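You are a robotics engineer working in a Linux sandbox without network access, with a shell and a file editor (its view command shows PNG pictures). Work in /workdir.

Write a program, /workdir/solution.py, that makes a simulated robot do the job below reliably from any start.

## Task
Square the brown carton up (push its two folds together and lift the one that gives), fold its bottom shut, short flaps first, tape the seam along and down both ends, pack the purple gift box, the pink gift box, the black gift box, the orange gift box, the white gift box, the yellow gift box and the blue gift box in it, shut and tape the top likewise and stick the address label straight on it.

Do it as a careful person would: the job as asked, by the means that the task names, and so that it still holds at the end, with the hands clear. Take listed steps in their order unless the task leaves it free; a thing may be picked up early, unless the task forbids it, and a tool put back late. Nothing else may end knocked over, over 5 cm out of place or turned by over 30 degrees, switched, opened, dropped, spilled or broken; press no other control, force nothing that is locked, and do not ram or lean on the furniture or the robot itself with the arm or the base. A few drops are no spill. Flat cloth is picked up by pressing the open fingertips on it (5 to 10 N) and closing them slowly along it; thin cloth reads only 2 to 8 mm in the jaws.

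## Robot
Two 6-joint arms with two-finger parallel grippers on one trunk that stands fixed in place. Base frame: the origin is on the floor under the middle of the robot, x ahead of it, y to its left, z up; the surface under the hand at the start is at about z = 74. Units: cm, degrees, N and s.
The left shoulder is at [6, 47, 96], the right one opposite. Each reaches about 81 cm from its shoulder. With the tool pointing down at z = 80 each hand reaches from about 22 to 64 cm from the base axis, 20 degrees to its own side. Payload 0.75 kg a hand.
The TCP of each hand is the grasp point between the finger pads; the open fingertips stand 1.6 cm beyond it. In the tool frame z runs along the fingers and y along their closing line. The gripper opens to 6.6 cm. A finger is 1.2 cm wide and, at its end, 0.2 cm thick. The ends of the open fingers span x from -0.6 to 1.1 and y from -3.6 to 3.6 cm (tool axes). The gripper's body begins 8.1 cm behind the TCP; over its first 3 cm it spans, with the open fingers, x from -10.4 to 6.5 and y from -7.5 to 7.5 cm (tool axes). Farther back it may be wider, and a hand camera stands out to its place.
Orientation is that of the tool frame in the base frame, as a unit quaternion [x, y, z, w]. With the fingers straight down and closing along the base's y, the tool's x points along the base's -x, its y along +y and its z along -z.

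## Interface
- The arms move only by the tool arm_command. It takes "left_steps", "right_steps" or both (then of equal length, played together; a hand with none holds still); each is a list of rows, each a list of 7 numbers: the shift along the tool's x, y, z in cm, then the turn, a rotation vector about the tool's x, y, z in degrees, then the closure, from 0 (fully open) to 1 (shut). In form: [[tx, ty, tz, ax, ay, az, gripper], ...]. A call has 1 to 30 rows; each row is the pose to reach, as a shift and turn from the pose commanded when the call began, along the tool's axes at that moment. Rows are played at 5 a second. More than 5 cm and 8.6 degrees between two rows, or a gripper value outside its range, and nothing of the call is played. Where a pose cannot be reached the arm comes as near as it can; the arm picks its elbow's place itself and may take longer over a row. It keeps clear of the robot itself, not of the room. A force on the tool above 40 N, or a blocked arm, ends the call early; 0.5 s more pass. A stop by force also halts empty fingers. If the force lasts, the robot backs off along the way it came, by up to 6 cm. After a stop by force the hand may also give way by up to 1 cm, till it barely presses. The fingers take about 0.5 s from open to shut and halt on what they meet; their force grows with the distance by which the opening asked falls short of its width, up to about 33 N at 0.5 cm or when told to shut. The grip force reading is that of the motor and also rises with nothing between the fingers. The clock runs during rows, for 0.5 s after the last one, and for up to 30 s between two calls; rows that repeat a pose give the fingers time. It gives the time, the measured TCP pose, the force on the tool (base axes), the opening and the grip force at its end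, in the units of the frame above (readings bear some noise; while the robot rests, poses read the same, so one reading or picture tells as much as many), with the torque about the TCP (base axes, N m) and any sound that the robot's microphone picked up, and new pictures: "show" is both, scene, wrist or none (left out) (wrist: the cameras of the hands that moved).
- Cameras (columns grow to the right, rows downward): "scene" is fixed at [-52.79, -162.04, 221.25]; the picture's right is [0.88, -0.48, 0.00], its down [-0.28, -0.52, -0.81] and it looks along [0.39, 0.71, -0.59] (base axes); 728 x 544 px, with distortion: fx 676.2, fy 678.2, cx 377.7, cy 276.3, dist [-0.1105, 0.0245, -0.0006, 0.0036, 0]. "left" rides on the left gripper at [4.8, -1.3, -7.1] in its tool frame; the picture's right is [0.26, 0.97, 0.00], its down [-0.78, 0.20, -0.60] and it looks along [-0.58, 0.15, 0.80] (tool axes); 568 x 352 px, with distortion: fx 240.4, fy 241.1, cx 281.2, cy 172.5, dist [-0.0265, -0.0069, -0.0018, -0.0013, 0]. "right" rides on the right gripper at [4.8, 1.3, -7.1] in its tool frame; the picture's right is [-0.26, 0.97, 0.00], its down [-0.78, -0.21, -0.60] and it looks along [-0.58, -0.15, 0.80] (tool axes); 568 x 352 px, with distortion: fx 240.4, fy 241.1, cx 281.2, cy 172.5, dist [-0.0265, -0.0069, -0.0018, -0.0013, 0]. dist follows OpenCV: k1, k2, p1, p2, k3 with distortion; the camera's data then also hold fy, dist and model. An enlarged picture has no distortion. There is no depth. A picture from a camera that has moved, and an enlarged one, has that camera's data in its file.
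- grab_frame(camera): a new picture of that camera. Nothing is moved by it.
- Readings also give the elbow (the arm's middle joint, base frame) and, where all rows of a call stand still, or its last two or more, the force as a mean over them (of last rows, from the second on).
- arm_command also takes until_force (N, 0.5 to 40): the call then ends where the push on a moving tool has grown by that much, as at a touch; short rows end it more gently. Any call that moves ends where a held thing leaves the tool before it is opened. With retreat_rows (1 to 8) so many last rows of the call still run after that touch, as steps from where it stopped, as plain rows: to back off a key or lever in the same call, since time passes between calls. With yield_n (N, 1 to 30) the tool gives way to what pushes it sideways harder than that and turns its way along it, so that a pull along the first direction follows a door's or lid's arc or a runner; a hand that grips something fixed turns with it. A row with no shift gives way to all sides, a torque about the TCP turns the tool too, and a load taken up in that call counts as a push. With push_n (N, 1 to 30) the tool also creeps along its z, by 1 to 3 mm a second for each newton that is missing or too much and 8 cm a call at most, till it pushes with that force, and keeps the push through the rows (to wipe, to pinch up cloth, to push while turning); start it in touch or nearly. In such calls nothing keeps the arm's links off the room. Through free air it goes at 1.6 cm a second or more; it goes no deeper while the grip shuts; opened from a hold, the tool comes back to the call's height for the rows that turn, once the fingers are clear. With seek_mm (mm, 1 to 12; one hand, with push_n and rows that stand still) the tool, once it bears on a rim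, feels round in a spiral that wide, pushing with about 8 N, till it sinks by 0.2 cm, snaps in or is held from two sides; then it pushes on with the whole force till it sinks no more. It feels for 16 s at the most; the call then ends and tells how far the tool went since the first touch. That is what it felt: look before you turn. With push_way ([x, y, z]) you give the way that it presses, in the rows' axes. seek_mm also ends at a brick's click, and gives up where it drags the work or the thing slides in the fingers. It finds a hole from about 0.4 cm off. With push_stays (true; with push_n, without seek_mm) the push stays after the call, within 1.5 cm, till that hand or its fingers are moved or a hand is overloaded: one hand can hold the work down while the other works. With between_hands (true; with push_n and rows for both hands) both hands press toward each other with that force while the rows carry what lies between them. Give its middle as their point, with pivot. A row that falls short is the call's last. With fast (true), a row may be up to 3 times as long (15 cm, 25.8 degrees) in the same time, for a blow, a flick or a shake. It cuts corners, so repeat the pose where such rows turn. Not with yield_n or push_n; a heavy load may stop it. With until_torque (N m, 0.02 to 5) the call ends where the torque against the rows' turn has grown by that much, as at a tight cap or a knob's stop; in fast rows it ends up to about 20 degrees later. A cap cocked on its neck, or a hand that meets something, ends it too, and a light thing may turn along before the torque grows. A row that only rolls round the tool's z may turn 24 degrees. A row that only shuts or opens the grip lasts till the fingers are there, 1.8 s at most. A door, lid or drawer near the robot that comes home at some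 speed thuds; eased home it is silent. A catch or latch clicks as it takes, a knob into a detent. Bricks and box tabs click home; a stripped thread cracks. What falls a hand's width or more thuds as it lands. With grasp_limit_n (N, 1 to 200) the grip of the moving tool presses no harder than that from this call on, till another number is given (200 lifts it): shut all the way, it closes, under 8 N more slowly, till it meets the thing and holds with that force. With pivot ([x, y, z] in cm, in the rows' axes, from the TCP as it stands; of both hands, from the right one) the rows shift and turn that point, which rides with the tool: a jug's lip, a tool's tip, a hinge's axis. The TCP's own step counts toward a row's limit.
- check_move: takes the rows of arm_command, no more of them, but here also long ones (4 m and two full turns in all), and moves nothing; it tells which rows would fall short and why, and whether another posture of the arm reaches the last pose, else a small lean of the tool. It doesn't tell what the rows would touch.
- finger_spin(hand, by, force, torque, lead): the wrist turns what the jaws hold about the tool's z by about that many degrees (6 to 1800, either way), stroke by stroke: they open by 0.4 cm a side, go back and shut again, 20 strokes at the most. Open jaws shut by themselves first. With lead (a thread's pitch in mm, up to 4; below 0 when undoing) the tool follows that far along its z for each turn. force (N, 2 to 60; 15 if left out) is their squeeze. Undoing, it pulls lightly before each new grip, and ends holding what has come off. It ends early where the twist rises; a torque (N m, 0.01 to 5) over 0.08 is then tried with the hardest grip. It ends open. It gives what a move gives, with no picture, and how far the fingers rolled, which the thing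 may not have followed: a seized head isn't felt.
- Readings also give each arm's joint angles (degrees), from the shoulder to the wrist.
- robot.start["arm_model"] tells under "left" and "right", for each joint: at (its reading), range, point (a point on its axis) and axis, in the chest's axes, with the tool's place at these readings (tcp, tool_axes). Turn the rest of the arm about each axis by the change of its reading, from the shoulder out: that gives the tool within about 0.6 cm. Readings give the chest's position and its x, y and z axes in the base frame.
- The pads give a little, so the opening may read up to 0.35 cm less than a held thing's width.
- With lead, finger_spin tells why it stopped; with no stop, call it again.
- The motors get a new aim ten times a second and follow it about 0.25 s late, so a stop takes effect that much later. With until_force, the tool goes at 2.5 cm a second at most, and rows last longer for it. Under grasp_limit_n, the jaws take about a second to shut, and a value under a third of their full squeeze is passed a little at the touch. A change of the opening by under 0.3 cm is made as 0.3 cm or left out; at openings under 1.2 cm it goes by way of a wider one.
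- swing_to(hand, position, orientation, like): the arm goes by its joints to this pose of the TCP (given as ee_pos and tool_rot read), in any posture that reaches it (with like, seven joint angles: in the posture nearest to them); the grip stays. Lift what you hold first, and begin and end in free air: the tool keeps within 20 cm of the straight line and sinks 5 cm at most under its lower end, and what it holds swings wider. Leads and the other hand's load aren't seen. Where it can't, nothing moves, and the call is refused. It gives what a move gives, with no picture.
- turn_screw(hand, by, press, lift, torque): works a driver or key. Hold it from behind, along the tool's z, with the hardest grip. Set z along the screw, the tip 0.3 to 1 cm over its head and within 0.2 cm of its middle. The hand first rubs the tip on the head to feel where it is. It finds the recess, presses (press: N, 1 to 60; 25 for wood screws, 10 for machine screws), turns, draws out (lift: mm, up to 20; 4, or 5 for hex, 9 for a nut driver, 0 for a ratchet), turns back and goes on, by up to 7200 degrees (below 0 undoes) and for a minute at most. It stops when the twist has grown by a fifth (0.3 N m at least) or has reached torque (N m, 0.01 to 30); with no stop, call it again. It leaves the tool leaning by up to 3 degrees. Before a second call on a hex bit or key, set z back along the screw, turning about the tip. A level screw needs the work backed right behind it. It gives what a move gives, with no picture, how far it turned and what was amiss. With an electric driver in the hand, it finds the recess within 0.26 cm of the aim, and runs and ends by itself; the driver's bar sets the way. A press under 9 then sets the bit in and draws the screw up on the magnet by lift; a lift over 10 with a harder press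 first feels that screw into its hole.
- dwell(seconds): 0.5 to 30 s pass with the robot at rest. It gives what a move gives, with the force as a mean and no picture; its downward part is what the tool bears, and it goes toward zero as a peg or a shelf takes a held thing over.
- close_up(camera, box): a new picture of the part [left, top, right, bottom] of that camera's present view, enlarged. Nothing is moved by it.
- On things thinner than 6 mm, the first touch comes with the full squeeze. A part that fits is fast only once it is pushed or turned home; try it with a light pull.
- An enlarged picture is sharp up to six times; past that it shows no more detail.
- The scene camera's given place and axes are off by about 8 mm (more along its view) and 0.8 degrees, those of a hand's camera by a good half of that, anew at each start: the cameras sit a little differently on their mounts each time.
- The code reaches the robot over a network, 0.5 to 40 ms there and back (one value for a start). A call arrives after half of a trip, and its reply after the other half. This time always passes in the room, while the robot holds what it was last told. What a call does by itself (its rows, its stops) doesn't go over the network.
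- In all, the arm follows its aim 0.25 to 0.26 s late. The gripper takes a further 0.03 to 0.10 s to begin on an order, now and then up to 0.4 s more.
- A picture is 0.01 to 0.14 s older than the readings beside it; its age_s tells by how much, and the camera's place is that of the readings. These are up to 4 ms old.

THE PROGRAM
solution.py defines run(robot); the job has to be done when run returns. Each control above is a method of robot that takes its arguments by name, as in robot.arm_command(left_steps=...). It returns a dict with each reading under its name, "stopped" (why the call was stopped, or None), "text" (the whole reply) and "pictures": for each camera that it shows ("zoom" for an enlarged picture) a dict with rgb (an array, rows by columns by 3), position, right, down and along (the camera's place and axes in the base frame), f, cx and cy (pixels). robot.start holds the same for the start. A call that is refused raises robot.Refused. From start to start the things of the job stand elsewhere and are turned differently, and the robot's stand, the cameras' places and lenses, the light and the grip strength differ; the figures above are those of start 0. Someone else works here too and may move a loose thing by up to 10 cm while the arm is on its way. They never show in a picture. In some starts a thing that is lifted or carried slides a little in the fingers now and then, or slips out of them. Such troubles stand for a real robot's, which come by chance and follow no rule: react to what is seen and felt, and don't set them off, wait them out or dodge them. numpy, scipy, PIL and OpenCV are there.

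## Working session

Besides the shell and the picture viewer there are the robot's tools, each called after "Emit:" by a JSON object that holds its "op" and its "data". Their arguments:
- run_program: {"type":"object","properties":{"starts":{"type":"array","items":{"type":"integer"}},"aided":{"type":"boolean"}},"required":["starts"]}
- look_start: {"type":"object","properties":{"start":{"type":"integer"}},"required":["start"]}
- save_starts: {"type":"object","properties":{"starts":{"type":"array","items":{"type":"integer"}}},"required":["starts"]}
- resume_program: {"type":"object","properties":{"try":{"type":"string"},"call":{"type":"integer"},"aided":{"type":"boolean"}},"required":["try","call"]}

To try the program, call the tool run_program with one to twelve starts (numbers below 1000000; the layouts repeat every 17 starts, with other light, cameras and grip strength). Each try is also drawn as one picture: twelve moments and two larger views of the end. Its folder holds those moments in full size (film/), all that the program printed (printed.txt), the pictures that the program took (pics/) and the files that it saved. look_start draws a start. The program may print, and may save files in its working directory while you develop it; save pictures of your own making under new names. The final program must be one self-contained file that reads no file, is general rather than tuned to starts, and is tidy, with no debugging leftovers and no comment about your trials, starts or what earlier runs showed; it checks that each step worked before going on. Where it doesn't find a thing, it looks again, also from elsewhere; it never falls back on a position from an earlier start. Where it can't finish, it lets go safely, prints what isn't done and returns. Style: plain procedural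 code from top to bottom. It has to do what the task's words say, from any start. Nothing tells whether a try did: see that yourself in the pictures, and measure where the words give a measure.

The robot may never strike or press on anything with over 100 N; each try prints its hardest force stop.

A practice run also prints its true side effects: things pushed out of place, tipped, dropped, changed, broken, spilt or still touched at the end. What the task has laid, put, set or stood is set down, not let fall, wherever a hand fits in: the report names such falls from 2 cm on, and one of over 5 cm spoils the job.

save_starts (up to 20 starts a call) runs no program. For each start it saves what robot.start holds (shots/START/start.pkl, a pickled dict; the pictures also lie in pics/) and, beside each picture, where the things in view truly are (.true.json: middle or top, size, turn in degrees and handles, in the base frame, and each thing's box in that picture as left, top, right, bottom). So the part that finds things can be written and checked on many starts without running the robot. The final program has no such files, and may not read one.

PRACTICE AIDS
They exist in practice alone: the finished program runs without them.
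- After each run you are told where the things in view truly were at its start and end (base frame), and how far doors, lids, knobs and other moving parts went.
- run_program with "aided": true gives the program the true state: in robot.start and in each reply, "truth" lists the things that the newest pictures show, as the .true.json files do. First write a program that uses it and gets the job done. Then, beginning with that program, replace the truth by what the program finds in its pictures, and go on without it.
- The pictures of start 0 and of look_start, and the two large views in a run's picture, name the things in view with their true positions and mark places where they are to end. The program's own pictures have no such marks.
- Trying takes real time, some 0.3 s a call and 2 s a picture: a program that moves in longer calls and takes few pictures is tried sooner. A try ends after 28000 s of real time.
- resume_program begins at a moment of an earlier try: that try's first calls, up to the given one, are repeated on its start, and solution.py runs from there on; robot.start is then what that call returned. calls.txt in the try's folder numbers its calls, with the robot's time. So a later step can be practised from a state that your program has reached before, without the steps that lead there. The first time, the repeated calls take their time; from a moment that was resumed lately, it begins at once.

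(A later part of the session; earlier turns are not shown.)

```bash
cd /workdir; cat parts.txt; wc -l src/*.py; cat mk.sh; cat src/base.py src/motion.py
```

```text
src/base.py src/motion.py src/room.py src/vision.py src/shapes.py src/survey.py src/gifts.py src/carton.py src/setup.py src/flaps.py src/tape.py src/pack.py src/label.py src/main.py
   124 src/base.py
   106 src/carton.py
   146 src/dev.py
   121 src/flaps.py
   165 src/gifts.py
   123 src/label.py
    44 src/main.py
   201 src/motion.py
   126 src/motion0.py
   216 src/motion1.py
    91 src/pack.py
   213 src/room.py
   257 src/setup.py
    49 src/shapes.py
   306 src/survey.py
   212 src/tape.py
   248 src/vision.py
  2748 total
#!/bin/bash
# usage: mk.sh files...   (dev build: final sources + dev helpers + the given files)
cd /workdir; cat $(cat parts.txt) src/dev.py "$@" > /workdir/solution.py && python3 -m py_compile /workdir/solution.py && wc -l /workdir/solution.py
import numpy as np
import cv2
from scipy.optimize import linear_sum_assignment
from scipy.spatial.transform import Rotation

HANDS = ("left", "right")
X, Y, UP = np.eye(3)
TABLE = 74.0
UPPER_ARM, FOREARM, HAND_LENGTH, ELBOW_OFFSET = 30.6, 30.0, 20.0, 11.27
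JOINT_LOW = np.array([-175.0, -104.0, 2.0, -175.0, -105.0, -175.0])
JOINT_HIGH = np.array([175.0, 70.0, 178.0, 175.0, 126.0, 175.0])
SIDE = {"left": 1.0, "right": -1.0}
SHOULDER_PLAN = np.array([6.0, 47.0, 96.0])
SHOULDER = {hand: SHOULDER_PLAN * (1, SIDE[hand], 1) for hand in HANDS}


def vec(*values):
    return np.array(values, float)


def unit(v):
    v = np.asarray(v, float)
    return v / np.linalg.norm(v)


def turn(axis, degrees):
    return Rotation.from_rotvec(unit(axis) * np.radians(degrees)).as_matrix()


def pose(position, axes=None):
    T = np.eye(4)
    T[:3, 3] = position
    if axes is not None:
        T[:3, :3] = axes
    return T


def inv(T):
    return pose(-T[:3, :3].T @ T[:3, 3], T[:3, :3].T)


def apply(T, points):
    return np.asarray(points, float) @ T[:3, :3].T + T[:3, 3]


def rotvec(R):
    return np.degrees(Rotation.from_matrix(R).as_rotvec())


def from_rotvec(v):
    return Rotation.from_rotvec(np.radians(v)).as_matrix()


def tool_axes(along, closing):
    """Tool frame with the fingers along `along`, closing as near to `closing` as can be."""
    z = unit(along)
    y = unit(np.asarray(closing, float) - z * np.dot(closing, z))
    return np.column_stack([np.cross(y, z), y, z])


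def heading(degrees):
    return vec(np.cos(np.radians(degrees)), np.sin(np.radians(degrees)), 0.0)


def bearing_of(direction):
    return np.degrees(np.arctan2(direction[1], direction[0]))


def wrap(degrees, period=360.0):
    return (degrees + period / 2) % period - period / 2


def blend(A, B, t):
    return pose(A[:3, 3] + t * (B[:3, 3] - A[:3, 3]),
                A[:3, :3] @ from_rotvec(t * rotvec(A[:3, :3].T @ B[:3, :3])))


def rot_x(d):
    c, s = np.cos(np.radians(d)), np.sin(np.radians(d))
    return np.array([[1, 0, 0], [0, c, -s], [0, s, c]])


def rot_y(d):
    c, s = np.cos(np.radians(d)), np.sin(np.radians(d))
    return np.array([[c, 0, s], [0, 1, 0], [-s, 0, c]])


def rot_z(d):
    c, s = np.cos(np.radians(d)), np.sin(np.radians(d))
    return np.array([[c, -s, 0], [s, c, 0], [0, 0, 1]])


def arm_frames(hand, q):
    """Elbow, wrist and tool pose for the six joint angles."""
    s = SIDE[hand]
    waist = rot_z(-s * q[0])
    elbow = SHOULDER[hand] + waist @ rot_y(q[1] + ELBOW_OFFSET) @ UP * UPPER_ARM
    fore = waist @ rot_y(q[1] + q[2])
    wrist = elbow + fore @ UP * FOREARM
    axes = fore @ rot_z(-s * q[3]) @ rot_y(q[4]) @ rot_z(-s * q[5])
    return elbow, wrist, pose(wrist + axes[:, 2] * HAND_LENGTH, axes)


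def arm_postures(hand, T):
    """Both wrist postures (elbow up) that give this tool pose, each with its margin to the joint limits."""
    s = SIDE[hand]
    w = T[:3, 3] - T[:3, 2] * HAND_LENGTH - SHOULDER[hand]
    reach = np.linalg.norm(w)
    cosine = (reach ** 2 - UPPER_ARM ** 2 - FOREARM ** 2) / (2 * UPPER_ARM * FOREARM)
    if abs(cosine) > 1:
        return []
    bend = np.arccos(cosine)
    upper = np.degrees(np.arctan2(np.hypot(w[0], w[1]), w[2])
                       - np.arctan2(FOREARM * np.sin(bend), UPPER_ARM + FOREARM * cosine))
    q = [-s * np.degrees(np.arctan2(w[1], w[0])), upper - ELBOW_OFFSET, np.degrees(bend) + ELBOW_OFFSET]
    M = (rot_z(-s * q[0]) @ rot_y(q[1] + q[2])).T @ T[:3, :3]
    pitch = np.degrees(np.arccos(np.clip(M[2, 2], -1, 1)))
    first, last = np.degrees(np.arctan2(M[1, 2], M[0, 2])), np.degrees(np.arctan2(M[2, 1], -M[2, 0]))
    out = []
    for a, b, c in ((first, pitch, last), (wrap(first + 180), -pitch, wrap(last + 180))):
        full = np.array(q + [-s * a, b, -s * c])
        margin = min((full - JOINT_LOW).min(), (JOINT_HIGH - full).min(), np.degrees(bend) - 10)
        out.append((full, margin))
    return out


# ---------------------------------------------------------------- arms

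FRICTION = vec(0.12, 0.35, 0.37, 0.12, 0.16, 0.23)
SAG_GAIN = vec(0.0, 0.155, 0.08, 0.8, 0.4, 1.0)
SAG_BIAS = vec(0.0, 0.15, 0.0, 0.0, 0.0, 0.0)
GIVE = vec(1.0, 0.3, 0.45, 3.0, 1.5, 3.0)
TIP = vec(0.25, 0.0, 1.6)
STATE = {}


class Trouble(Exception):
    """A step cannot be done or did not work."""


def joint_lines(hand, q):
    """The six joint axes, a point on each, and the tool pose."""
    elbow, wrist, T = arm_frames(hand, q)
    s = SIDE[hand]
    waist = rot_z(-s * q[0])
    fore = waist @ rot_y(q[1] + q[2])
    axes = np.array([-s * UP, waist[:, 1], waist[:, 1], -s * fore[:, 2],
                     (fore @ rot_z(-s * q[3]))[:, 1], -s * T[:3, 2]])
    return axes, np.array([SHOULDER[hand], SHOULDER[hand], elbow, wrist, wrist, wrist]), T


def torques(axes, points, place, force):
    return (np.cross((place - points) / 100, force) * axes).sum(1)


def lead(hand, q, slack, press):
    """By how much the joints' aim must lead them, against weight, friction and what the tool presses on."""
    axes, points, T = joint_lines(hand, q)
    weight = np.zeros(6)
    for kg, centre, joints in ((0.8, 0.3 * points[1] + 0.7 * points[2], 2), (0.75, 0.4 * points[2] + 0.6 * points[3], 3),
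                               (0.9, apply(T, (-1, 0, -13)), 6)):
        weight[:joints] += torques(axes, points, centre, -9.81 * kg * UP)[:joints]
    sag = SAG_BIAS + SAG_GAIN * weight
    friction = FRICTION + vec(0, 0.53 * abs(sag[1]), 0, 0, 0, 0)
    loads = [load for load in (STATE[hand]["load"], press) if load is not None]
    return friction * slack - sag + GIVE * sum(torques(axes, points, apply(T, p), f) for p, f in loads)


def motor_angles(hand):
    return np.delete(STATE["reply"][hand + "_joint angles"], 2)


def joints(hand):
    return motor_angles(hand) + STATE[hand]["offsets"]


def at(hand):
    return arm_frames(hand, joints(hand))[2]


def motor_pose(hand, q):
    """The pose that the robot has to be given for these joint angles."""
    return shifted(arm_frames(hand, q - STATE[hand]["offsets"])[2], SHOULDER_PLAN * (1, SIDE[hand], 1) - SHOULDER[hand])


def opening(hand):
    return STATE["reply"][hand + "_grip_width"]


def goal(hand):
    return STATE[hand]["goal"]


def shifted(T, shift):
    return pose(T[:3, 3] + shift, T[:3, :3])


def lag(hand, point=TIP):
    return apply(at(hand), point) - apply(goal(hand), point)


def put(point, place, axes):
    """The tool pose with these axes that brings this point of the tool to that place."""
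    return pose(np.asarray(place, float) - axes @ np.asarray(point, float), axes)


def lean(direction, degrees):
    return -UP * np.cos(np.radians(degrees)) + unit(direction) * np.sin(np.radians(degrees))


def posture(hand, T, near):
    """The joint angles for this pose that lie nearest to `near`, and their margin to the limits."""
    postures = arm_postures(hand, T)
    if not postures:
        return near, -99.0
    return min(postures, key=lambda p: np.abs(p[0] - near).sum())


def call(name, **arguments):
    reply = getattr(STATE["robot"], name)(**arguments)
    if "left_ee_pos" in reply:
        STATE["reply"] = reply
    return reply


def begin(robot):
    STATE.update(robot=robot, reply=robot.start, edge=30.0)
    for hand in HANDS:
        STATE[hand] = dict(offsets=np.zeros(6), grip=0.0, busy=False, load=None, gift=None, held=np.zeros((0, 4)), slack=np.zeros(6))
        STATE[hand].update(q=joints(hand), goal=at(hand), aim=at(hand))


def swing(hand, q):
    """Goes straight by the joints to these angles; it also puts the known aim in step with the robot's."""
    arm = STATE[hand]
    slack = np.clip((q - joints(hand)) / 0.5, -1, 1)
    aimed = q + lead(hand, q, slack, None)
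    aim = motor_pose(hand, aimed)
    reply = call("swing_to", hand=hand, position=aim[:3, 3].tolist(), like=np.insert(aimed - arm["offsets"], 2, 0.0).tolist(),
                 orientation=Rotation.from_matrix(aim[:3, :3]).as_quat().tolist())
    arm.update(goal=arm_frames(hand, q)[2], q=q, slack=slack, aim=aim)
    return not reply["stopped"]


def halt(stopped):
    """A stop changes the robot's aim for both hands: the stopped ones stay where they are, and the other takes up its goal again."""
    STATE["stop"] = STATE["reply"]["stopped"] or "out of reach"
    print("stopped:", STATE["stop"])
    for hand in HANDS:
        STATE[hand]["halted"] = at(hand)
        swing(hand, joints(hand) if hand in stopped else STATE[hand]["q"])
    return False


def steps_needed(starts, ends, cm, degrees):
    steps = [inv(A) @ B for A, B in zip(starts, ends)]
    longest = max(max(np.linalg.norm(s[:3, 3]) / cm, np.linalg.norm(rotvec(s[:3, :3])) / degrees) for s in steps)
    return max(1, int(np.ceil(longest - 1e-6)))


def next_row(hand, last, T, press):
    q, margin = posture(hand, T, last["q"])
    if margin < -3:
        raise Trouble("the %s hand cannot reach %s" % (hand, T[:3, 3].round()))
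    slack = np.clip(last["slack"] + (q - last["q"]) / 0.15, -1, 1)
    return dict(goal=T, q=q, slack=slack, aim=motor_pose(hand, q + lead(hand, q, slack, press)))


def plan_rows(ways, cm, degrees, press):
    """Cuts the hands' ways into short rows that are played together."""
    rows = [{hand: STATE[hand] for hand in ways}]
    for k in range(max(len(way) for way in ways.values())):
        starts = {hand: rows[-1][hand]["goal"] for hand in ways}
        ends = {hand: way[min(k, len(way) - 1)] for hand, way in ways.items()}
        count = steps_needed(starts.values(), ends.values(), cm, degrees)
        for i in range(count):
            last, row = rows[-1], {}
            for hand in ways:
                pressing = press[hand][k] if isinstance(press.get(hand), list) else press.get(hand)
                row[hand] = next_row(hand, last[hand], blend(starts[hand], ends[hand], (i + 1) / count), pressing)
            parts = steps_needed([last[hand]["aim"] for hand in ways], [row[hand]["aim"] for hand in ways], 4.8, 8.3)
            rows += [{hand: dict(row[hand], aim=blend(last[hand]["aim"], row[hand]["aim"], (j + 1) / parts)) for hand in ways}
                     for j in range(parts)]
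    return rows[1:]


def move(left=None, right=None, cm=3.0, degrees=6.5, press=None, hold=0, **options):
    """Takes the hands through poses in straight lines. `press` gives, by hand, a point of the tool and its force."""
    ways = {hand: way if isinstance(way, list) else [way] for hand, way in zip(HANDS, (left, right)) if way is not None}
    rows = plan_rows(ways, cm, degrees, press or {})
    rows += rows[-1:] * hold
    for first in range(0, len(rows), 30):
        part, steps = rows[first:first + 30], {}
        for hand in ways:
            relative = [inv(STATE[hand]["aim"]) @ row[hand]["aim"] for row in part]
            steps[hand + "_steps"] = [[*T[:3, 3].tolist(), *rotvec(T[:3, :3]).tolist(), STATE[hand]["grip"]] for T in relative]
        reply = call("arm_command", **steps, **options)
        for hand in ways:
            STATE[hand].update(part[-1][hand])
        if reply["stopped"] or "out of reach" in reply["text"]:
            return halt(ways)
    return True


def land(hand, T):
    """Lowers the hand slowly to this pose, or till it touches."""
    move(**{hand: T}, cm=0.25, until_force=15)


def fingers(hand, closure, rows=3, **options):
    STATE[hand]["grip"] = closure
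    call("arm_command", **{hand + "_steps": [[0, 0, 0, 0, 0, 0, closure]] * rows}, **options)


def follow(hand, way):
    """For each posture that the way can begin in: the joint angles all along it, and their least margin to the limits."""
    for q, margin in arm_postures(hand, way[0]):
        postures = [q]
        for A, B in zip(way, way[1:]):
            count = steps_needed([A], [B], 3.0, 6.0) if margin > -5 else 0
            for i in range(count):
                q, room = posture(hand, blend(A, B, (i + 1) / count), postures[-1])
                margin = min(margin, room, 40 - np.abs(q - postures[-1]).max())
                postures.append(q)
        yield postures, margin
```

```bash
cd /workdir; cat src/tape.py
```

```text
# ---------------------------------------------------------------- taping

GRIP, NOSE, GUN_WEIGHT = vec(-7.5, -1.72, 0.0), vec(15.3, 0.0, -2.9), 4.5


def gun_in_tool(droop, x=0.25, z=1.4, roll=0.0, pitch=0.0):
    """The tape gun in the tool's frame: at a droop of 90 degrees it hangs along the fingers."""
    return pose((x, 0, z), rot_y(droop + 180) @ from_rotvec((roll, 0, pitch))) @ pose(-GRIP)


def gun_grip(place, raised, K):
    """The tool's pose on the tape gun that lay at this place and is raised about its nose."""
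    return flat_pose(*place, TABLE + 2.9) @ pose(NOSE, rot_y(raised)) @ pose(-NOSE) @ inv(K)


def carry_gun(numbers):
    K = gun_in_tool(*numbers)
    balls = np.array([(x, -1.72, 0, 2.2) for x in (-14, -11, -4)] + [(*ROLLER, 2.8), (10.5, -3.5, 0, 2.8)]
                     + [(*(ROLL + 3 * heading(60 * k)), 3.0) for k in range(6)])
    GUN["seat"] = numbers
    STATE["right"].update(held=np.column_stack([apply(K, balls[:, :3]), balls[:, 3]]), load=(apply(K, (2, 0, 0)), 0.6 * GUN_WEIGHT * UP))


def held_gun(droops):
    """Notes how the tape gun sits in the right hand. Tells if it is there."""
    if not 1.6 < opening("right") < 3.4:
        return False
    STATE["right"]["held"] = np.zeros((0, 4))
    T = at("right")
    views = [look("right"), look("left"), zoom(apply(T @ gun_in_tool(droops[0]), ROLL), 22)]
    fits = [fit_edges(views, lambda x: gun_solids(T @ gun_in_tool(*x)), (droop, 0.25, 1.0, 0, 0), (10, 1, 1, 2, 3), (24, 16, 10, 6, 4, 3, 2),
                      others=blocks_but(["gun"])) for droop in droops]
    numbers, errors, share = max(fits, key=lambda fit: fit[2])
    print("gun", numbers.round(1), round(share, 2))
    carry_gun(numbers)
    return share > 0.3


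def lifting_way(droop):
    """The way down to the tape gun's handle, up with it, and over to where it will hang straight down."""
    T = gun_grip(PLACES["gun"], 0, gun_in_tool(droop))
    high = vec(*T[:2, 3], TABLE + 27) + 8 * heading(PLACES["gun"][2])
    return from_above(T, 8) + [pose(high, T[:3, :3]), pose(high, gun_grip(PLACES["gun"], 90, gun_in_tool(139))[:3, :3])]


def gun_at_home(place):
    return np.hypot(*(place - GUN["home"])[:2]) < 3.5 and abs(wrap(place[2] - GUN["home"][2])) < 20


def take_gun():
    """Takes the tape gun by its handle, and lets it swing round in the fingers till it hangs as it is needed."""
    for attempt in range(4):
        fingers("right", 0.0)
        droops = (20, 10, 0, 35)
        merit, number, way, q = rate("right", [lifting_way(droop) for droop in droops], ["gun"], reach=25, gap=0.8)
        if merit < -0.3:
            raise Trouble("the tape gun is out of reach")
        travel("right", q)
        was = PLACES["gun"]
        if find_again("right", "gun", [look("right"), zoom(vec(*was[:2], TABLE), 20)]) > 2.0:
            GUN["home"] = PLACES["gun"] if attempt == 0 and gun_at_home(was) else GUN["home"]
            continue
        way = lifting_way(droops[number])
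        move(right=[shifted(way[1], 3 * UP), way[1]], cm=1.5)
        fingers("right", 1.0, 5, grasp_limit_n=200)
        if 1.6 < opening("right") < 3.4:
            move(right=way[2:], cm=2.0)
            fingers("right", 1.0, 8, grasp_limit_n=10)
            fingers("right", 1.0, 6, grasp_limit_n=200)
            if held_gun((140, 132, 148, 122)):
                del ROOM["gun"], PLACES["gun"]
                return
        let_go("right", 0.0)
    raise Trouble("could not pick up the tape gun")


def put_gun_back():
    """Stands the tape gun on its nose and lays it down, letting it swing back in the fingers."""
    if held_gun(GUN["seat"][:1]):
        seat, lying = GUN["seat"], lambda droop: vec(droop, *GUN["seat"][1:3], 0, 0)
        ways = [[gun_grip(GUN["home"], raised * t, gun_in_tool(*(t * seat + (1 - t) * lying(droop)))) for t in np.linspace(1, 0, 8)]
                for raised in (70, 60) for droop in (20, 5, 35)]
        STATE["right"]["held"] = np.zeros((0, 4))
        way, q = choose("right", [[shifted(way[0], 5 * UP)] + way for way in ways], gap=0.8)
        carry_gun(seat)
        travel("right", q)
        move(right=way[1], cm=1.5)
        STATE["right"]["load"] = None
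        move(right=way[2:], cm=1.5)
    let_go("right", 0.0)
    note("gun", GUN["home"])
    find_again("right", "gun", [look("right"), zoom(vec(*GUN["home"][:2], TABLE), 22)])


def rolling(x, z, slope, y=0.0):
    """The tool's pose that has the roller's axis at this place of the carton, z counted from its top, with the handle ahead."""
    axes = np.column_stack([rot_y(-slope) @ -X, rot_y(-slope) @ UP, Y])
    return carton_now() @ put(ROLLER, (x, y, TOP + z), axes) @ inv(gun_in_tool(*GUN["seat"]))


def roll(*places):
    move(right=[rolling(*place) for place in places], cm=0.7, degrees=4)


def backing_ways():
    """The open left hand stands against the left end wall."""
    ways = []
    for slope, flip in [(slope, flip) for slope in (35, 25, 45) for flip in (1, -1)]:
        T = carton_now() @ put(TIP, (-HALF[0] - 0.4, 0, TOP - 3), tool_axes(lean(X, slope), flip * Y))
        ways.append([shifted(T, -4 * inward("lefthand")), T])
    return ways


def roller_lag():
    return carton_now()[:3, :3].T @ lag("right", apply(gun_in_tool(*GUN["seat"]), ROLLER))


def sits_well():
    """Looks how the tape gun sits in the fingers now, and tells if it can be worked so."""
    droop = GUN["seat"][0]
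    return held_gun((droop, droop + 12, droop - 12)) and 128 < GUN["seat"][0] < 160


def tape_left_end():
    set_out("right", [[rolling(-17.5, -1, 88), rolling(-9.3, -4.8, 88), rolling(-9, 0, 78), rolling(12, 0, 78)]], (*SHELL, "left"))
    if not sits_well():
        return False
    roll((-16, -4.8, 88), (-14, -4.8, 88), (-9.3, -4.8, 88), (-9.3, -0.5, 88), (-12.5, 1, 86), (-12.5, 3, 82))
    return sits_well()


def tape_top(first, last):
    """Sets the roller on the seam and runs it along in short runs. Tells if it was felt to bear on the top all the way."""
    landing, depth = np.clip(first, -9.5, 9.5), -0.6
    roll((landing, 3, 78), (landing, depth, 78, -0.6))
    for x in (first, *np.arange(first + 3, last, 5), last):
        if roller_lag()[2] < 0.5 or abs(roller_lag()[0]) > 2.5:
            move(right=shifted(goal("right"), 5 * UP))
            return False
        depth = np.clip(depth + roller_lag()[2] - 1.7, -1.8, 0.4)
        roll((x - roller_lag()[0], depth, 78, -0.6))
    return True


def tape_right_end():
    move(left=set_out("left", backing_ways(), SHELL)[1], cm=1.0)
    set_out("right", [[rolling(16.5, -0.7, 25)]], gap=1.0)
    if sits_well():
        roll((15, -0.7, 25), (10, -0.7, 25), (10, -5.5, 25), (16, -5.5, 25))
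    move(shifted(goal("left"), -4 * inward("lefthand")), [rolling(20, -5, 35), rolling(25, -3, 70)], cm=1.5)


def tape_seam():
    """Runs the tape up the left end, along the seam and down the right end. The left hand lets go once the tape holds the flaps."""
    for attempt in range(4):
        take_gun()
        if tape_left_end():
            glance(look("left"))
            if tape_top(-11.3, -9):
                break
        put_gun_back()
    else:
        raise Trouble("could not set the tape on the seam")
    move(left=shifted(goal("left"), 5 * UP - 12 * inward("far")))
    STATE["left"]["busy"] = False
    if tape_top(-9, 11.5):
        roll((12, 4, 78))
        CARTON["taped"] = True
        glance(look("left"))
        tape_right_end()
    put_gun_back()
    for attempt in range(2):
        if not gun_at_home(PLACES["gun"]):
            take_gun()
            put_gun_back()


def tape_shows(view, spot_, along):
    """How much more orange the seam is at this spot than the board beside it."""
    C, tints = carton_now(), []
    for across in ((-1.5, -0.8, 0.8, 1.5), (-5.5, -4.5, 4.5, 5.5)):
        points = apply(C, [spot_ + y * Y + step * along for y in across for step in (-0.5, 0.5)])
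        tints.append(tints_at(view, points[~hidden(points, view["eye"][:3, 3], [block(C, -HALF, HALF)])])[0])
    return (np.median(tints[0], 0) - np.median(tints[1], 0)) @ (1, -0.5, 0) if min(map(len, tints)) > 3 else 0.0


def is_taped():
    """Looks whether the tape lies all along the seam and down both ends."""
    spots = [(vec(x, 0, TOP + 0.1), X) for x in np.linspace(-10.5, 10.5, 8)]
    spots += [(vec(x, 0, TOP - z), UP) for x in (-HALF[0] - 0.3, HALF[0] + 0.3) for z in (1.3, 3.6)]
    views = inspect()
    for hand, x, bearing, tilt in (("left", -12, 0, 50), ("right", 12, -60, 45), ("left", 0, 70, 35), ("right", 0, 50, 40), ("right", 12, -80, 55)):
        shows = [max(tape_shows(view, *item) for view in views) for item in spots]
        print("tape", np.round(shows, 2))
        if min(shows) > 0.12:
            return True
        views.append(peek(hand, apply(carton_now(), (x, 0, 3)), bearing, tilt, distance=27))
    return all(max(tape_shows(view, *item) for view in views) > 0.12 for item in spots)


def tape_shut():
    """Tapes the seam that the left hand holds shut, and again while any of the tape is missing."""
    for attempt in range(3):
        tape_seam()
        if is_taped():
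            return
        for hand in HANDS:
            fingers(hand, 1.0)
        fold_long_flaps()
    raise Trouble("the tape would not stick all along")
```

```bash
cd /workdir; cat src/room.py src/carton.py
```

```text
# ---------------------------------------------------------------- keeping clear

ROOM = {}
BERTH = 3.0


def prism(T, outline, low, high):
    """A convex solid: the corners of its lower and upper face, anticlockwise. Over eight corners a face, it counts as round."""
    outline = np.asarray(outline, float)
    return np.array([apply(T, np.column_stack([outline, np.full(len(outline), z)])) for z in (low, high)])


def block(T, low, high):
    return prism(T, [(low[0], low[1]), (high[0], low[1]), (high[0], high[1]), (low[0], high[1])], low[2], high[2])


def drum(T, centre, radius, low, high, corners=32):
    angles = np.linspace(0, 2 * np.pi, corners, endpoint=False)
    return prism(T, np.column_stack([np.cos(angles), np.sin(angles)]) * radius + centre[:2], low, high)


def stand_solids(margin=0.0):
    return [block(np.eye(4), (-24, -61, 77), (17.6 + margin, 61, 83.8 + margin)), block(np.eye(4), (-24, -7, 70), (-8, 7, 165))]


def furnish():
    """The robot's stand, the table and the walls, as blocks that the arms keep out of."""
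    here = np.eye(4)
    ROOM.update(table=[block(here, (10, -120, 60), (100, 90, TABLE))],
                room=[block(here, (85, -120, 60), (100, 90, 200)), block(here, (-40, 64, 60), (100, 90, 200))],
                neighbour=[block(here, (20, -120, 60), (100, -66, 92)), block(here, (55, -120, 60), (100, -62, 112))],
                stand=stand_solids(1.5))


def hand_balls(hand):
    """Balls that cover the hand, in the tool's frame: a centre and a radius each."""
    half = opening(hand) / 2
    fingers_ = [(0.25 + edge * (0.25 + 0.18 * back), side * (half + 0.1 + 0.17 * back), 1.6 - back, 0.3 + 0.19 * back)
                for side in (1, -1) for edge in (1, -1) for back in (0.25, 1.2, 2.3, 3.6, 5.0, 6.6)]
    rail = [(0, y, -8.8, 2.4) for y in (-5.6, -2.8, 0, 2.8, 5.6)]
    return np.array(fingers_ + rail + [(4.8, -1.3 * SIDE[hand], -8.2, 2.5), (-8.5, 0, -12, 3.4), (-4.5, 0, -12.3, 3),
                                       (0, 0, -13, 3.8), (0, 0, -19, 4)])


def balls_along(first, last, count, radius):
    return np.column_stack([np.linspace(first, last, count), np.full(count, radius)])


def arm_balls(hand, q):
    """Balls that cover the hand, what it holds and the arm, in the base frame; the last five are the arm's foot."""
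    elbow, wrist, T = arm_frames(hand, q)
    balls = np.vstack([hand_balls(hand), STATE[hand]["held"]])
    knee = SHOULDER[hand] + rot_z(-SIDE[hand] * q[0]) @ rot_y(q[1]) @ UP * 30
    return np.vstack([np.column_stack([apply(T, balls[:, :3]), balls[:, 3]]), balls_along(wrist, elbow, 7, 4.5)[1:],
                      balls_along(knee, SHOULDER[hand], 7, 4.0)[:6], balls_along(SHOULDER[hand], SHOULDER[hand] - 8 * UP, 2, 8.5)])


def other(hand):
    return HANDS[hand == "left"]


def ruler(blocks):
    """A function that tells the gaps between each of these blocks and some balls."""
    blocks = np.array(blocks)
    edges = np.stack([blocks[:, 0, 1], blocks[:, 0, 3], blocks[:, 1, 0]], 1) - blocks[:, :1, 0]
    centres, sizes = blocks.mean((1, 2)), np.linalg.norm(edges, axis=2)
    axes = (edges / sizes[..., None]).transpose(0, 2, 1)

    def gaps(balls):
        beyond = np.abs((balls[:, :3] - centres[:, None]) @ axes) - sizes[:, None] / 2
        return np.linalg.norm(beyond.clip(0), axis=2) + beyond.max(2).clip(max=0) - balls[:, 3]

    return gaps


def blocks_but(ignore):
    return [solid for name, solids in ROOM.items() if name not in ignore for solid in solids]


def gauge(hand, ignore=()):
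    """A function that tells, for joint angles, the gap between this arm and each block, and last the other arm or its own foot."""
    outside, beside = ruler(blocks_but(ignore)), arm_balls(hand, joints(hand))[-2:]
    if other(hand) not in ignore:
        beside = np.vstack([beside, arm_balls(other(hand), joints(other(hand))) + (0, 0, 0, 1)])

    def gaps(q):
        balls = arm_balls(hand, q)[:-5]
        apart = np.linalg.norm(balls[:, None, :3] - beside[:, :3], axis=2) - balls[:, 3:] - beside[:, 3]
        return np.append(outside(balls).min(1), apart.min())

    return gaps


def sweep(a, b):
    """About how far the hand goes between two postures, in cm."""
    return np.abs(b - a) @ vec(0.9, 0.9, 0.7, 0.35, 0.35, 0.2)


def lever(hand, q):
    """How far out from the line between the finger pads the hand's load hangs."""
    axes, load = arm_frames(hand, q)[2][:3, :3], STATE[hand]["load"]
    return 0.0 if load is None else abs(np.cross(axes @ load[0], UP) @ axes[:, 1])


def route(hand, first, last):
    """Postures by which the arm gets from one to the other without touching anything or letting a load swing in the fingers."""
    room = gauge(hand)
    gaps = lambda q: np.append(room(q), BERTH + 5 - lever(hand, q))
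    need = np.minimum(BERTH, np.minimum(gaps(first), gaps(last)) - 0.3)

    def free(a, b):
        return all((gaps(q) >= need).all() for q in np.linspace(a, b, 3 + int(sweep(a, b) / 2.5)))

    if free(first, last):
        return [last]
    chance = np.random.default_rng(0)
    stops, ends = [], [arm_frames(hand, q)[2] for q in (first, last)]
    for t, wide in zip(chance.uniform(-0.2, 1.2, 700).clip(0, 1), chance.uniform(0.2, 1.3, 700)):
        between, T = first + t * (last - first), shifted(blend(*ends, t), wide * (12 * UP + 10 * chance.normal(size=3)))
        stops += [between + wide * chance.normal(size=6) * (25, 30, 30, 30, 30, 25), posture(hand, T, between)[0]]
    stops = [q for q in stops if (q > JOINT_LOW + 12).all() and (q < JOINT_HIGH - 4).all() and abs(q[4]) > 10
             and 25 < q[2] < 150 and (gaps(q) >= need + 1).all()]
    ahead, behind = [], []
    for stop in sorted(stops, key=lambda q: sweep(first, q) + sweep(q, last)):
        reached, leads = free(first, stop), free(stop, last)
        if reached and leads:
            return [stop, last]
        for a, b in [(stop, b) for b in behind[:8] if reached] + [(a, stop) for a in ahead[:8] if leads]:
            if free(a, b):
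                return [a, b, last]
        ahead, behind = ahead + [stop] * reached, behind + [stop] * leads
    raise Trouble("the %s arm has no free way" % hand)


def glide(hand, first, last):
    """Swings between two postures; in parts where the tool would stray far from the straight line, or the robot finds no way."""
    postures = np.linspace(first, last, 13)
    path = np.array([arm_frames(hand, q)[2][:3, 3] for q in postures])
    stray = np.linalg.norm(path - np.linspace(path[0], path[-1], 13), axis=1).max()
    if stray < 14 and path[:, 2].min() > path[[0, -1], 2].min() - 3:
        try:
            return swing(hand, last) or halt([hand])
        except STATE["robot"].Refused:
            if sweep(first, last) < 15:
                return move(**{hand: [arm_frames(hand, q)[2] for q in postures[3::3]]})
    middle = next((postures[k] for k in (6, 5, 7, 4, 8) if abs(postures[k, 4]) > 10), postures[6])
    return glide(hand, first, middle) and glide(hand, middle, last)


def travel(hand, q):
    """Takes the arm through free air to these joint angles. It goes on if it stopped only because it lost what it held."""
    for attempt in range(3):
        stops = [joints(hand)] + route(hand, joints(hand), q)
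        if all(glide(hand, first, last) for first, last in zip(stops, stops[1:])):
            return
        if "force" in STATE["stop"] or "blocked" in STATE["stop"]:
            break
    raise Trouble("the %s arm met something on its way" % hand)


def rate(hand, ways, ignore=(), reach=12.0, gap=1.5):
    """Of these ways, the first that the arm can follow with room to spare, else the best one: its merit (1 at best,
    below 0 if it cannot be followed), its number, the way itself and the posture that it begins in."""
    gaps, best = gauge(hand, ignore), (-9.0, None, None, None)
    for number, way in enumerate(ways):
        for postures, margin in follow(hand, way):
            if margin / reach > best[0]:
                merit = min(margin / reach, min(gaps(q).min() for q in postures) / gap, 1.0)
                best = max(best, (merit - sweep(joints(hand), postures[0]) / 5000, number, way, postures[0]), key=lambda item: item[0])
        if best[0] > 0.93:
            break
    return best


def choose(hand, ways, ignore=(), reach=12.0, gap=1.5):
    merit, _, way, q = rate(hand, ways, ignore, reach, gap)
    if merit < -0.3:
        raise Trouble("the %s hand cannot get there" % hand)
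    return way, q


def set_out(hand, ways, ignore=(), reach=12.0, gap=1.5):
    """Chooses one of the ways and takes the arm to its first pose."""
    way, q = choose(hand, ways, ignore, reach, gap)
    travel(hand, q)
    return way


def set_out_both(ways, ignore=(), reach=12.0, gap=1.5):
    """Chooses a way for each hand, so that the two can be played together, and takes the arms to their first poses."""
    rated = [sorted((rate(hand, [way], (*ignore, other(hand)), reach, gap) for way in ways[hand]), key=lambda item: -round(item[0], 1))[:8]
             for hand in HANDS]
    bodies = [[np.array([arm_balls(hand, posture(hand, T, item[3])[0]) for T in item[2]]) for item in items if item[0] > -0.3]
              for hand, items in zip(HANDS, rated)]
    best = -0.3, None
    for left, a in zip(rated[0], bodies[0]):
        for right, b in zip(rated[1], bodies[1]):
            apart = np.linalg.norm(a[:, :, None, :3] - b[:, None, :, :3], axis=3) - a[:, :, None, 3] - b[:, None, :, 3]
            merit = min(left[0], right[0], apart.min() / 1.5)
            best = (merit, (left, right)) if merit > best[0] + 0.08 else best
    if best[1] is None:
        raise Trouble("the hands cannot get there together")
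    for hand, item in zip(HANDS, best[1]):
        travel(hand, item[3])
    return [item[2] for item in best[1]]


def facing(hand, place, along, roll=0.0):
    """Tool axes with the fingers this way and the camera toward the shoulder, then rolled."""
    outward = unit((np.asarray(place) - SHOULDER[hand]) * (1, 1, 0))
    return tool_axes(along, np.cross(UP, outward)) @ rot_z(roll)


# ---------------------------------------------------------------- the opened carton

# Its frame: x along the seam, toward the right arm; z toward the flaps that are being worked on.
HALF, SHORT_HINGE, FLAP, BOARD = vec(12.15, 8.7, 5.05), 4.7, 8.6, 0.175
TOP = HALF[2] + BOARD
FLAPS = dict(near=Y, far=-Y, lefthand=X, righthand=-X)
SHELL = ("walls", *FLAPS)
CARTON = dict(lying=True, bottom=False, taped=False, numbers=np.zeros(8))


def upright_pose(x, y, yaw):
    return flat_pose(x, y, yaw, TABLE + HALF[2] + (BOARD if CARTON["bottom"] else FLAP))


def carton_pose(x, y, yaw, shear=0.0):
    """The middle of the carton. Lying, it is placed by the wall that it lies on."""
    if CARTON["lying"]:
        return flat_pose(x, y, yaw) @ pose(rot_y(shear) @ UP * HALF[1] + BOARD * UP, rot_x(90))
    return upright_pose(x, y, yaw)


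def carton_now():
    return carton_pose(*CARTON["numbers"][:4])


def hinge_of(flap, shear=0.0):
    """The frame of a flap's crease in the carton's frame, with y inward; and half its length."""
    inward, skew = FLAPS[flap], rot_z(-shear)
    if inward[1]:
        return pose(-skew @ inward * HALF[1] + HALF[2] * UP, tool_axes(UP, inward)), HALF[0]
    return pose(-inward * HALF[0] + SHORT_HINGE * UP, tool_axes(UP, skew @ inward)), HALF[1]


def carton_parts(x, y, yaw, shear, *angles):
    C, parts = carton_pose(x, y, yaw, shear), dict(walls=[])
    for flap, angle in zip(FLAPS, angles):
        H, half = hinge_of(flap, shear)
        parts[flap] = [block(C @ H @ pose((0, 0, 0), rot_x(-angle)), (0.25 - half, -BOARD, 0), (half - 0.25, BOARD, FLAP))]
        parts["walls"].append(block(C @ H, (-half, -BOARD, -2 * H[2, 3] - FLAP * (not CARTON["bottom"])), (half, BOARD, 0)))
    if CARTON["bottom"]:
        parts["walls"].append(block(C, -HALF - (0, 0, BOARD), HALF * (1, 1, -1) + (0, 0, 3 * BOARD)))
    return parts


def carton_solids(*numbers):
    return sum(carton_parts(*numbers).values(), [])


def index_of(name):
    return 3 + ("shear", *FLAPS).index(name)


def expect(**changes):
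    """Notes what has been done to the carton: its place (x, y, yaw), its shear or the angles of its flaps."""
    numbers = CARTON["numbers"].copy()
    for name, value in changes.items():
        numbers[slice(3) if name == "place" else index_of(name)] = value
    CARTON["numbers"] = numbers
    ROOM.update(carton_parts(*numbers))


def angle_of(flap):
    return CARTON["numbers"][index_of(flap)]


def fit_carton(views, reach, unsure):
    """The carton's numbers as the views show them, and the share of its edges that are met. `unsure` gives ranges of angles."""
    numbers, others = CARTON["numbers"], lying_about() + [block(carton_now(), (-13, -2.4, TOP), (13, 2.4, TOP + 0.2))] * CARTON["taped"]
    numbers = search(views, carton_solids, varied(numbers, 2, np.linspace(-3, 3, 7) * min(reach, 8) ** 0.8), reach, max(0.6, reach / 9), others)[0]
    for name, (low, high) in unsure.items():
        index = index_of(name)
        numbers = search(views, carton_solids, varied(numbers, index, np.arange(low, high + 1, 4) - numbers[index]), 1.0 * (index == 3), 0.5, others)[0]
    return fit_edges(views, lambda x: carton_solids(*x), numbers, (1, 1, 3, 4, 6, 6, 6, 6), (7, 5, 3, 2), others=others)[::2]


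def inspect(reach=3.0, instead=(), **unsure):
    """Looks at the carton with all cameras and notes how it stands: about as expected, or else in one of the other states."""
    states = [dict(CARTON), *instead]
    for bearing, tilt, further in ((0, 35, reach), (50, 30, 12.0), (-50, 30, 20.0)):
        middle = carton_now()[:3, 3] + 3 * UP
        views = [peek(hand, middle, bearing, tilt, distance=36) for hand in HANDS] + [zoom(middle, 22 + further)]
        fits = []
        for state in states:
            CARTON.update(state)
            fits.append((*fit_carton(views, further, unsure), state))
        numbers, share, state = max(fits, key=lambda fit: fit[1])
        print("inspect", numbers.round(1), [round(fit[1], 2) for fit in fits])
        CARTON.update(dict(state, numbers=numbers) if share > 0.4 else states[0])
        expect()
        if share > 0.4:
            return views
    raise Trouble("the carton is not as it should be")


def glance(view, **unsure):
    """Notes how the carton has shifted, from this view and the scene camera's. Gives both."""
    views = [view, zoom(carton_now()[:3, 3], 26)]
    for reach in (3.0, 12.0):
        numbers, share = fit_carton(views, reach, unsure)
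        print("glance", numbers.round(1), round(share, 2))
        if share > 0.35:
            expect(place=numbers[:3], **{name: numbers[index_of(name)] for name in unsure})
            return views
    return inspect(**unsure)
```

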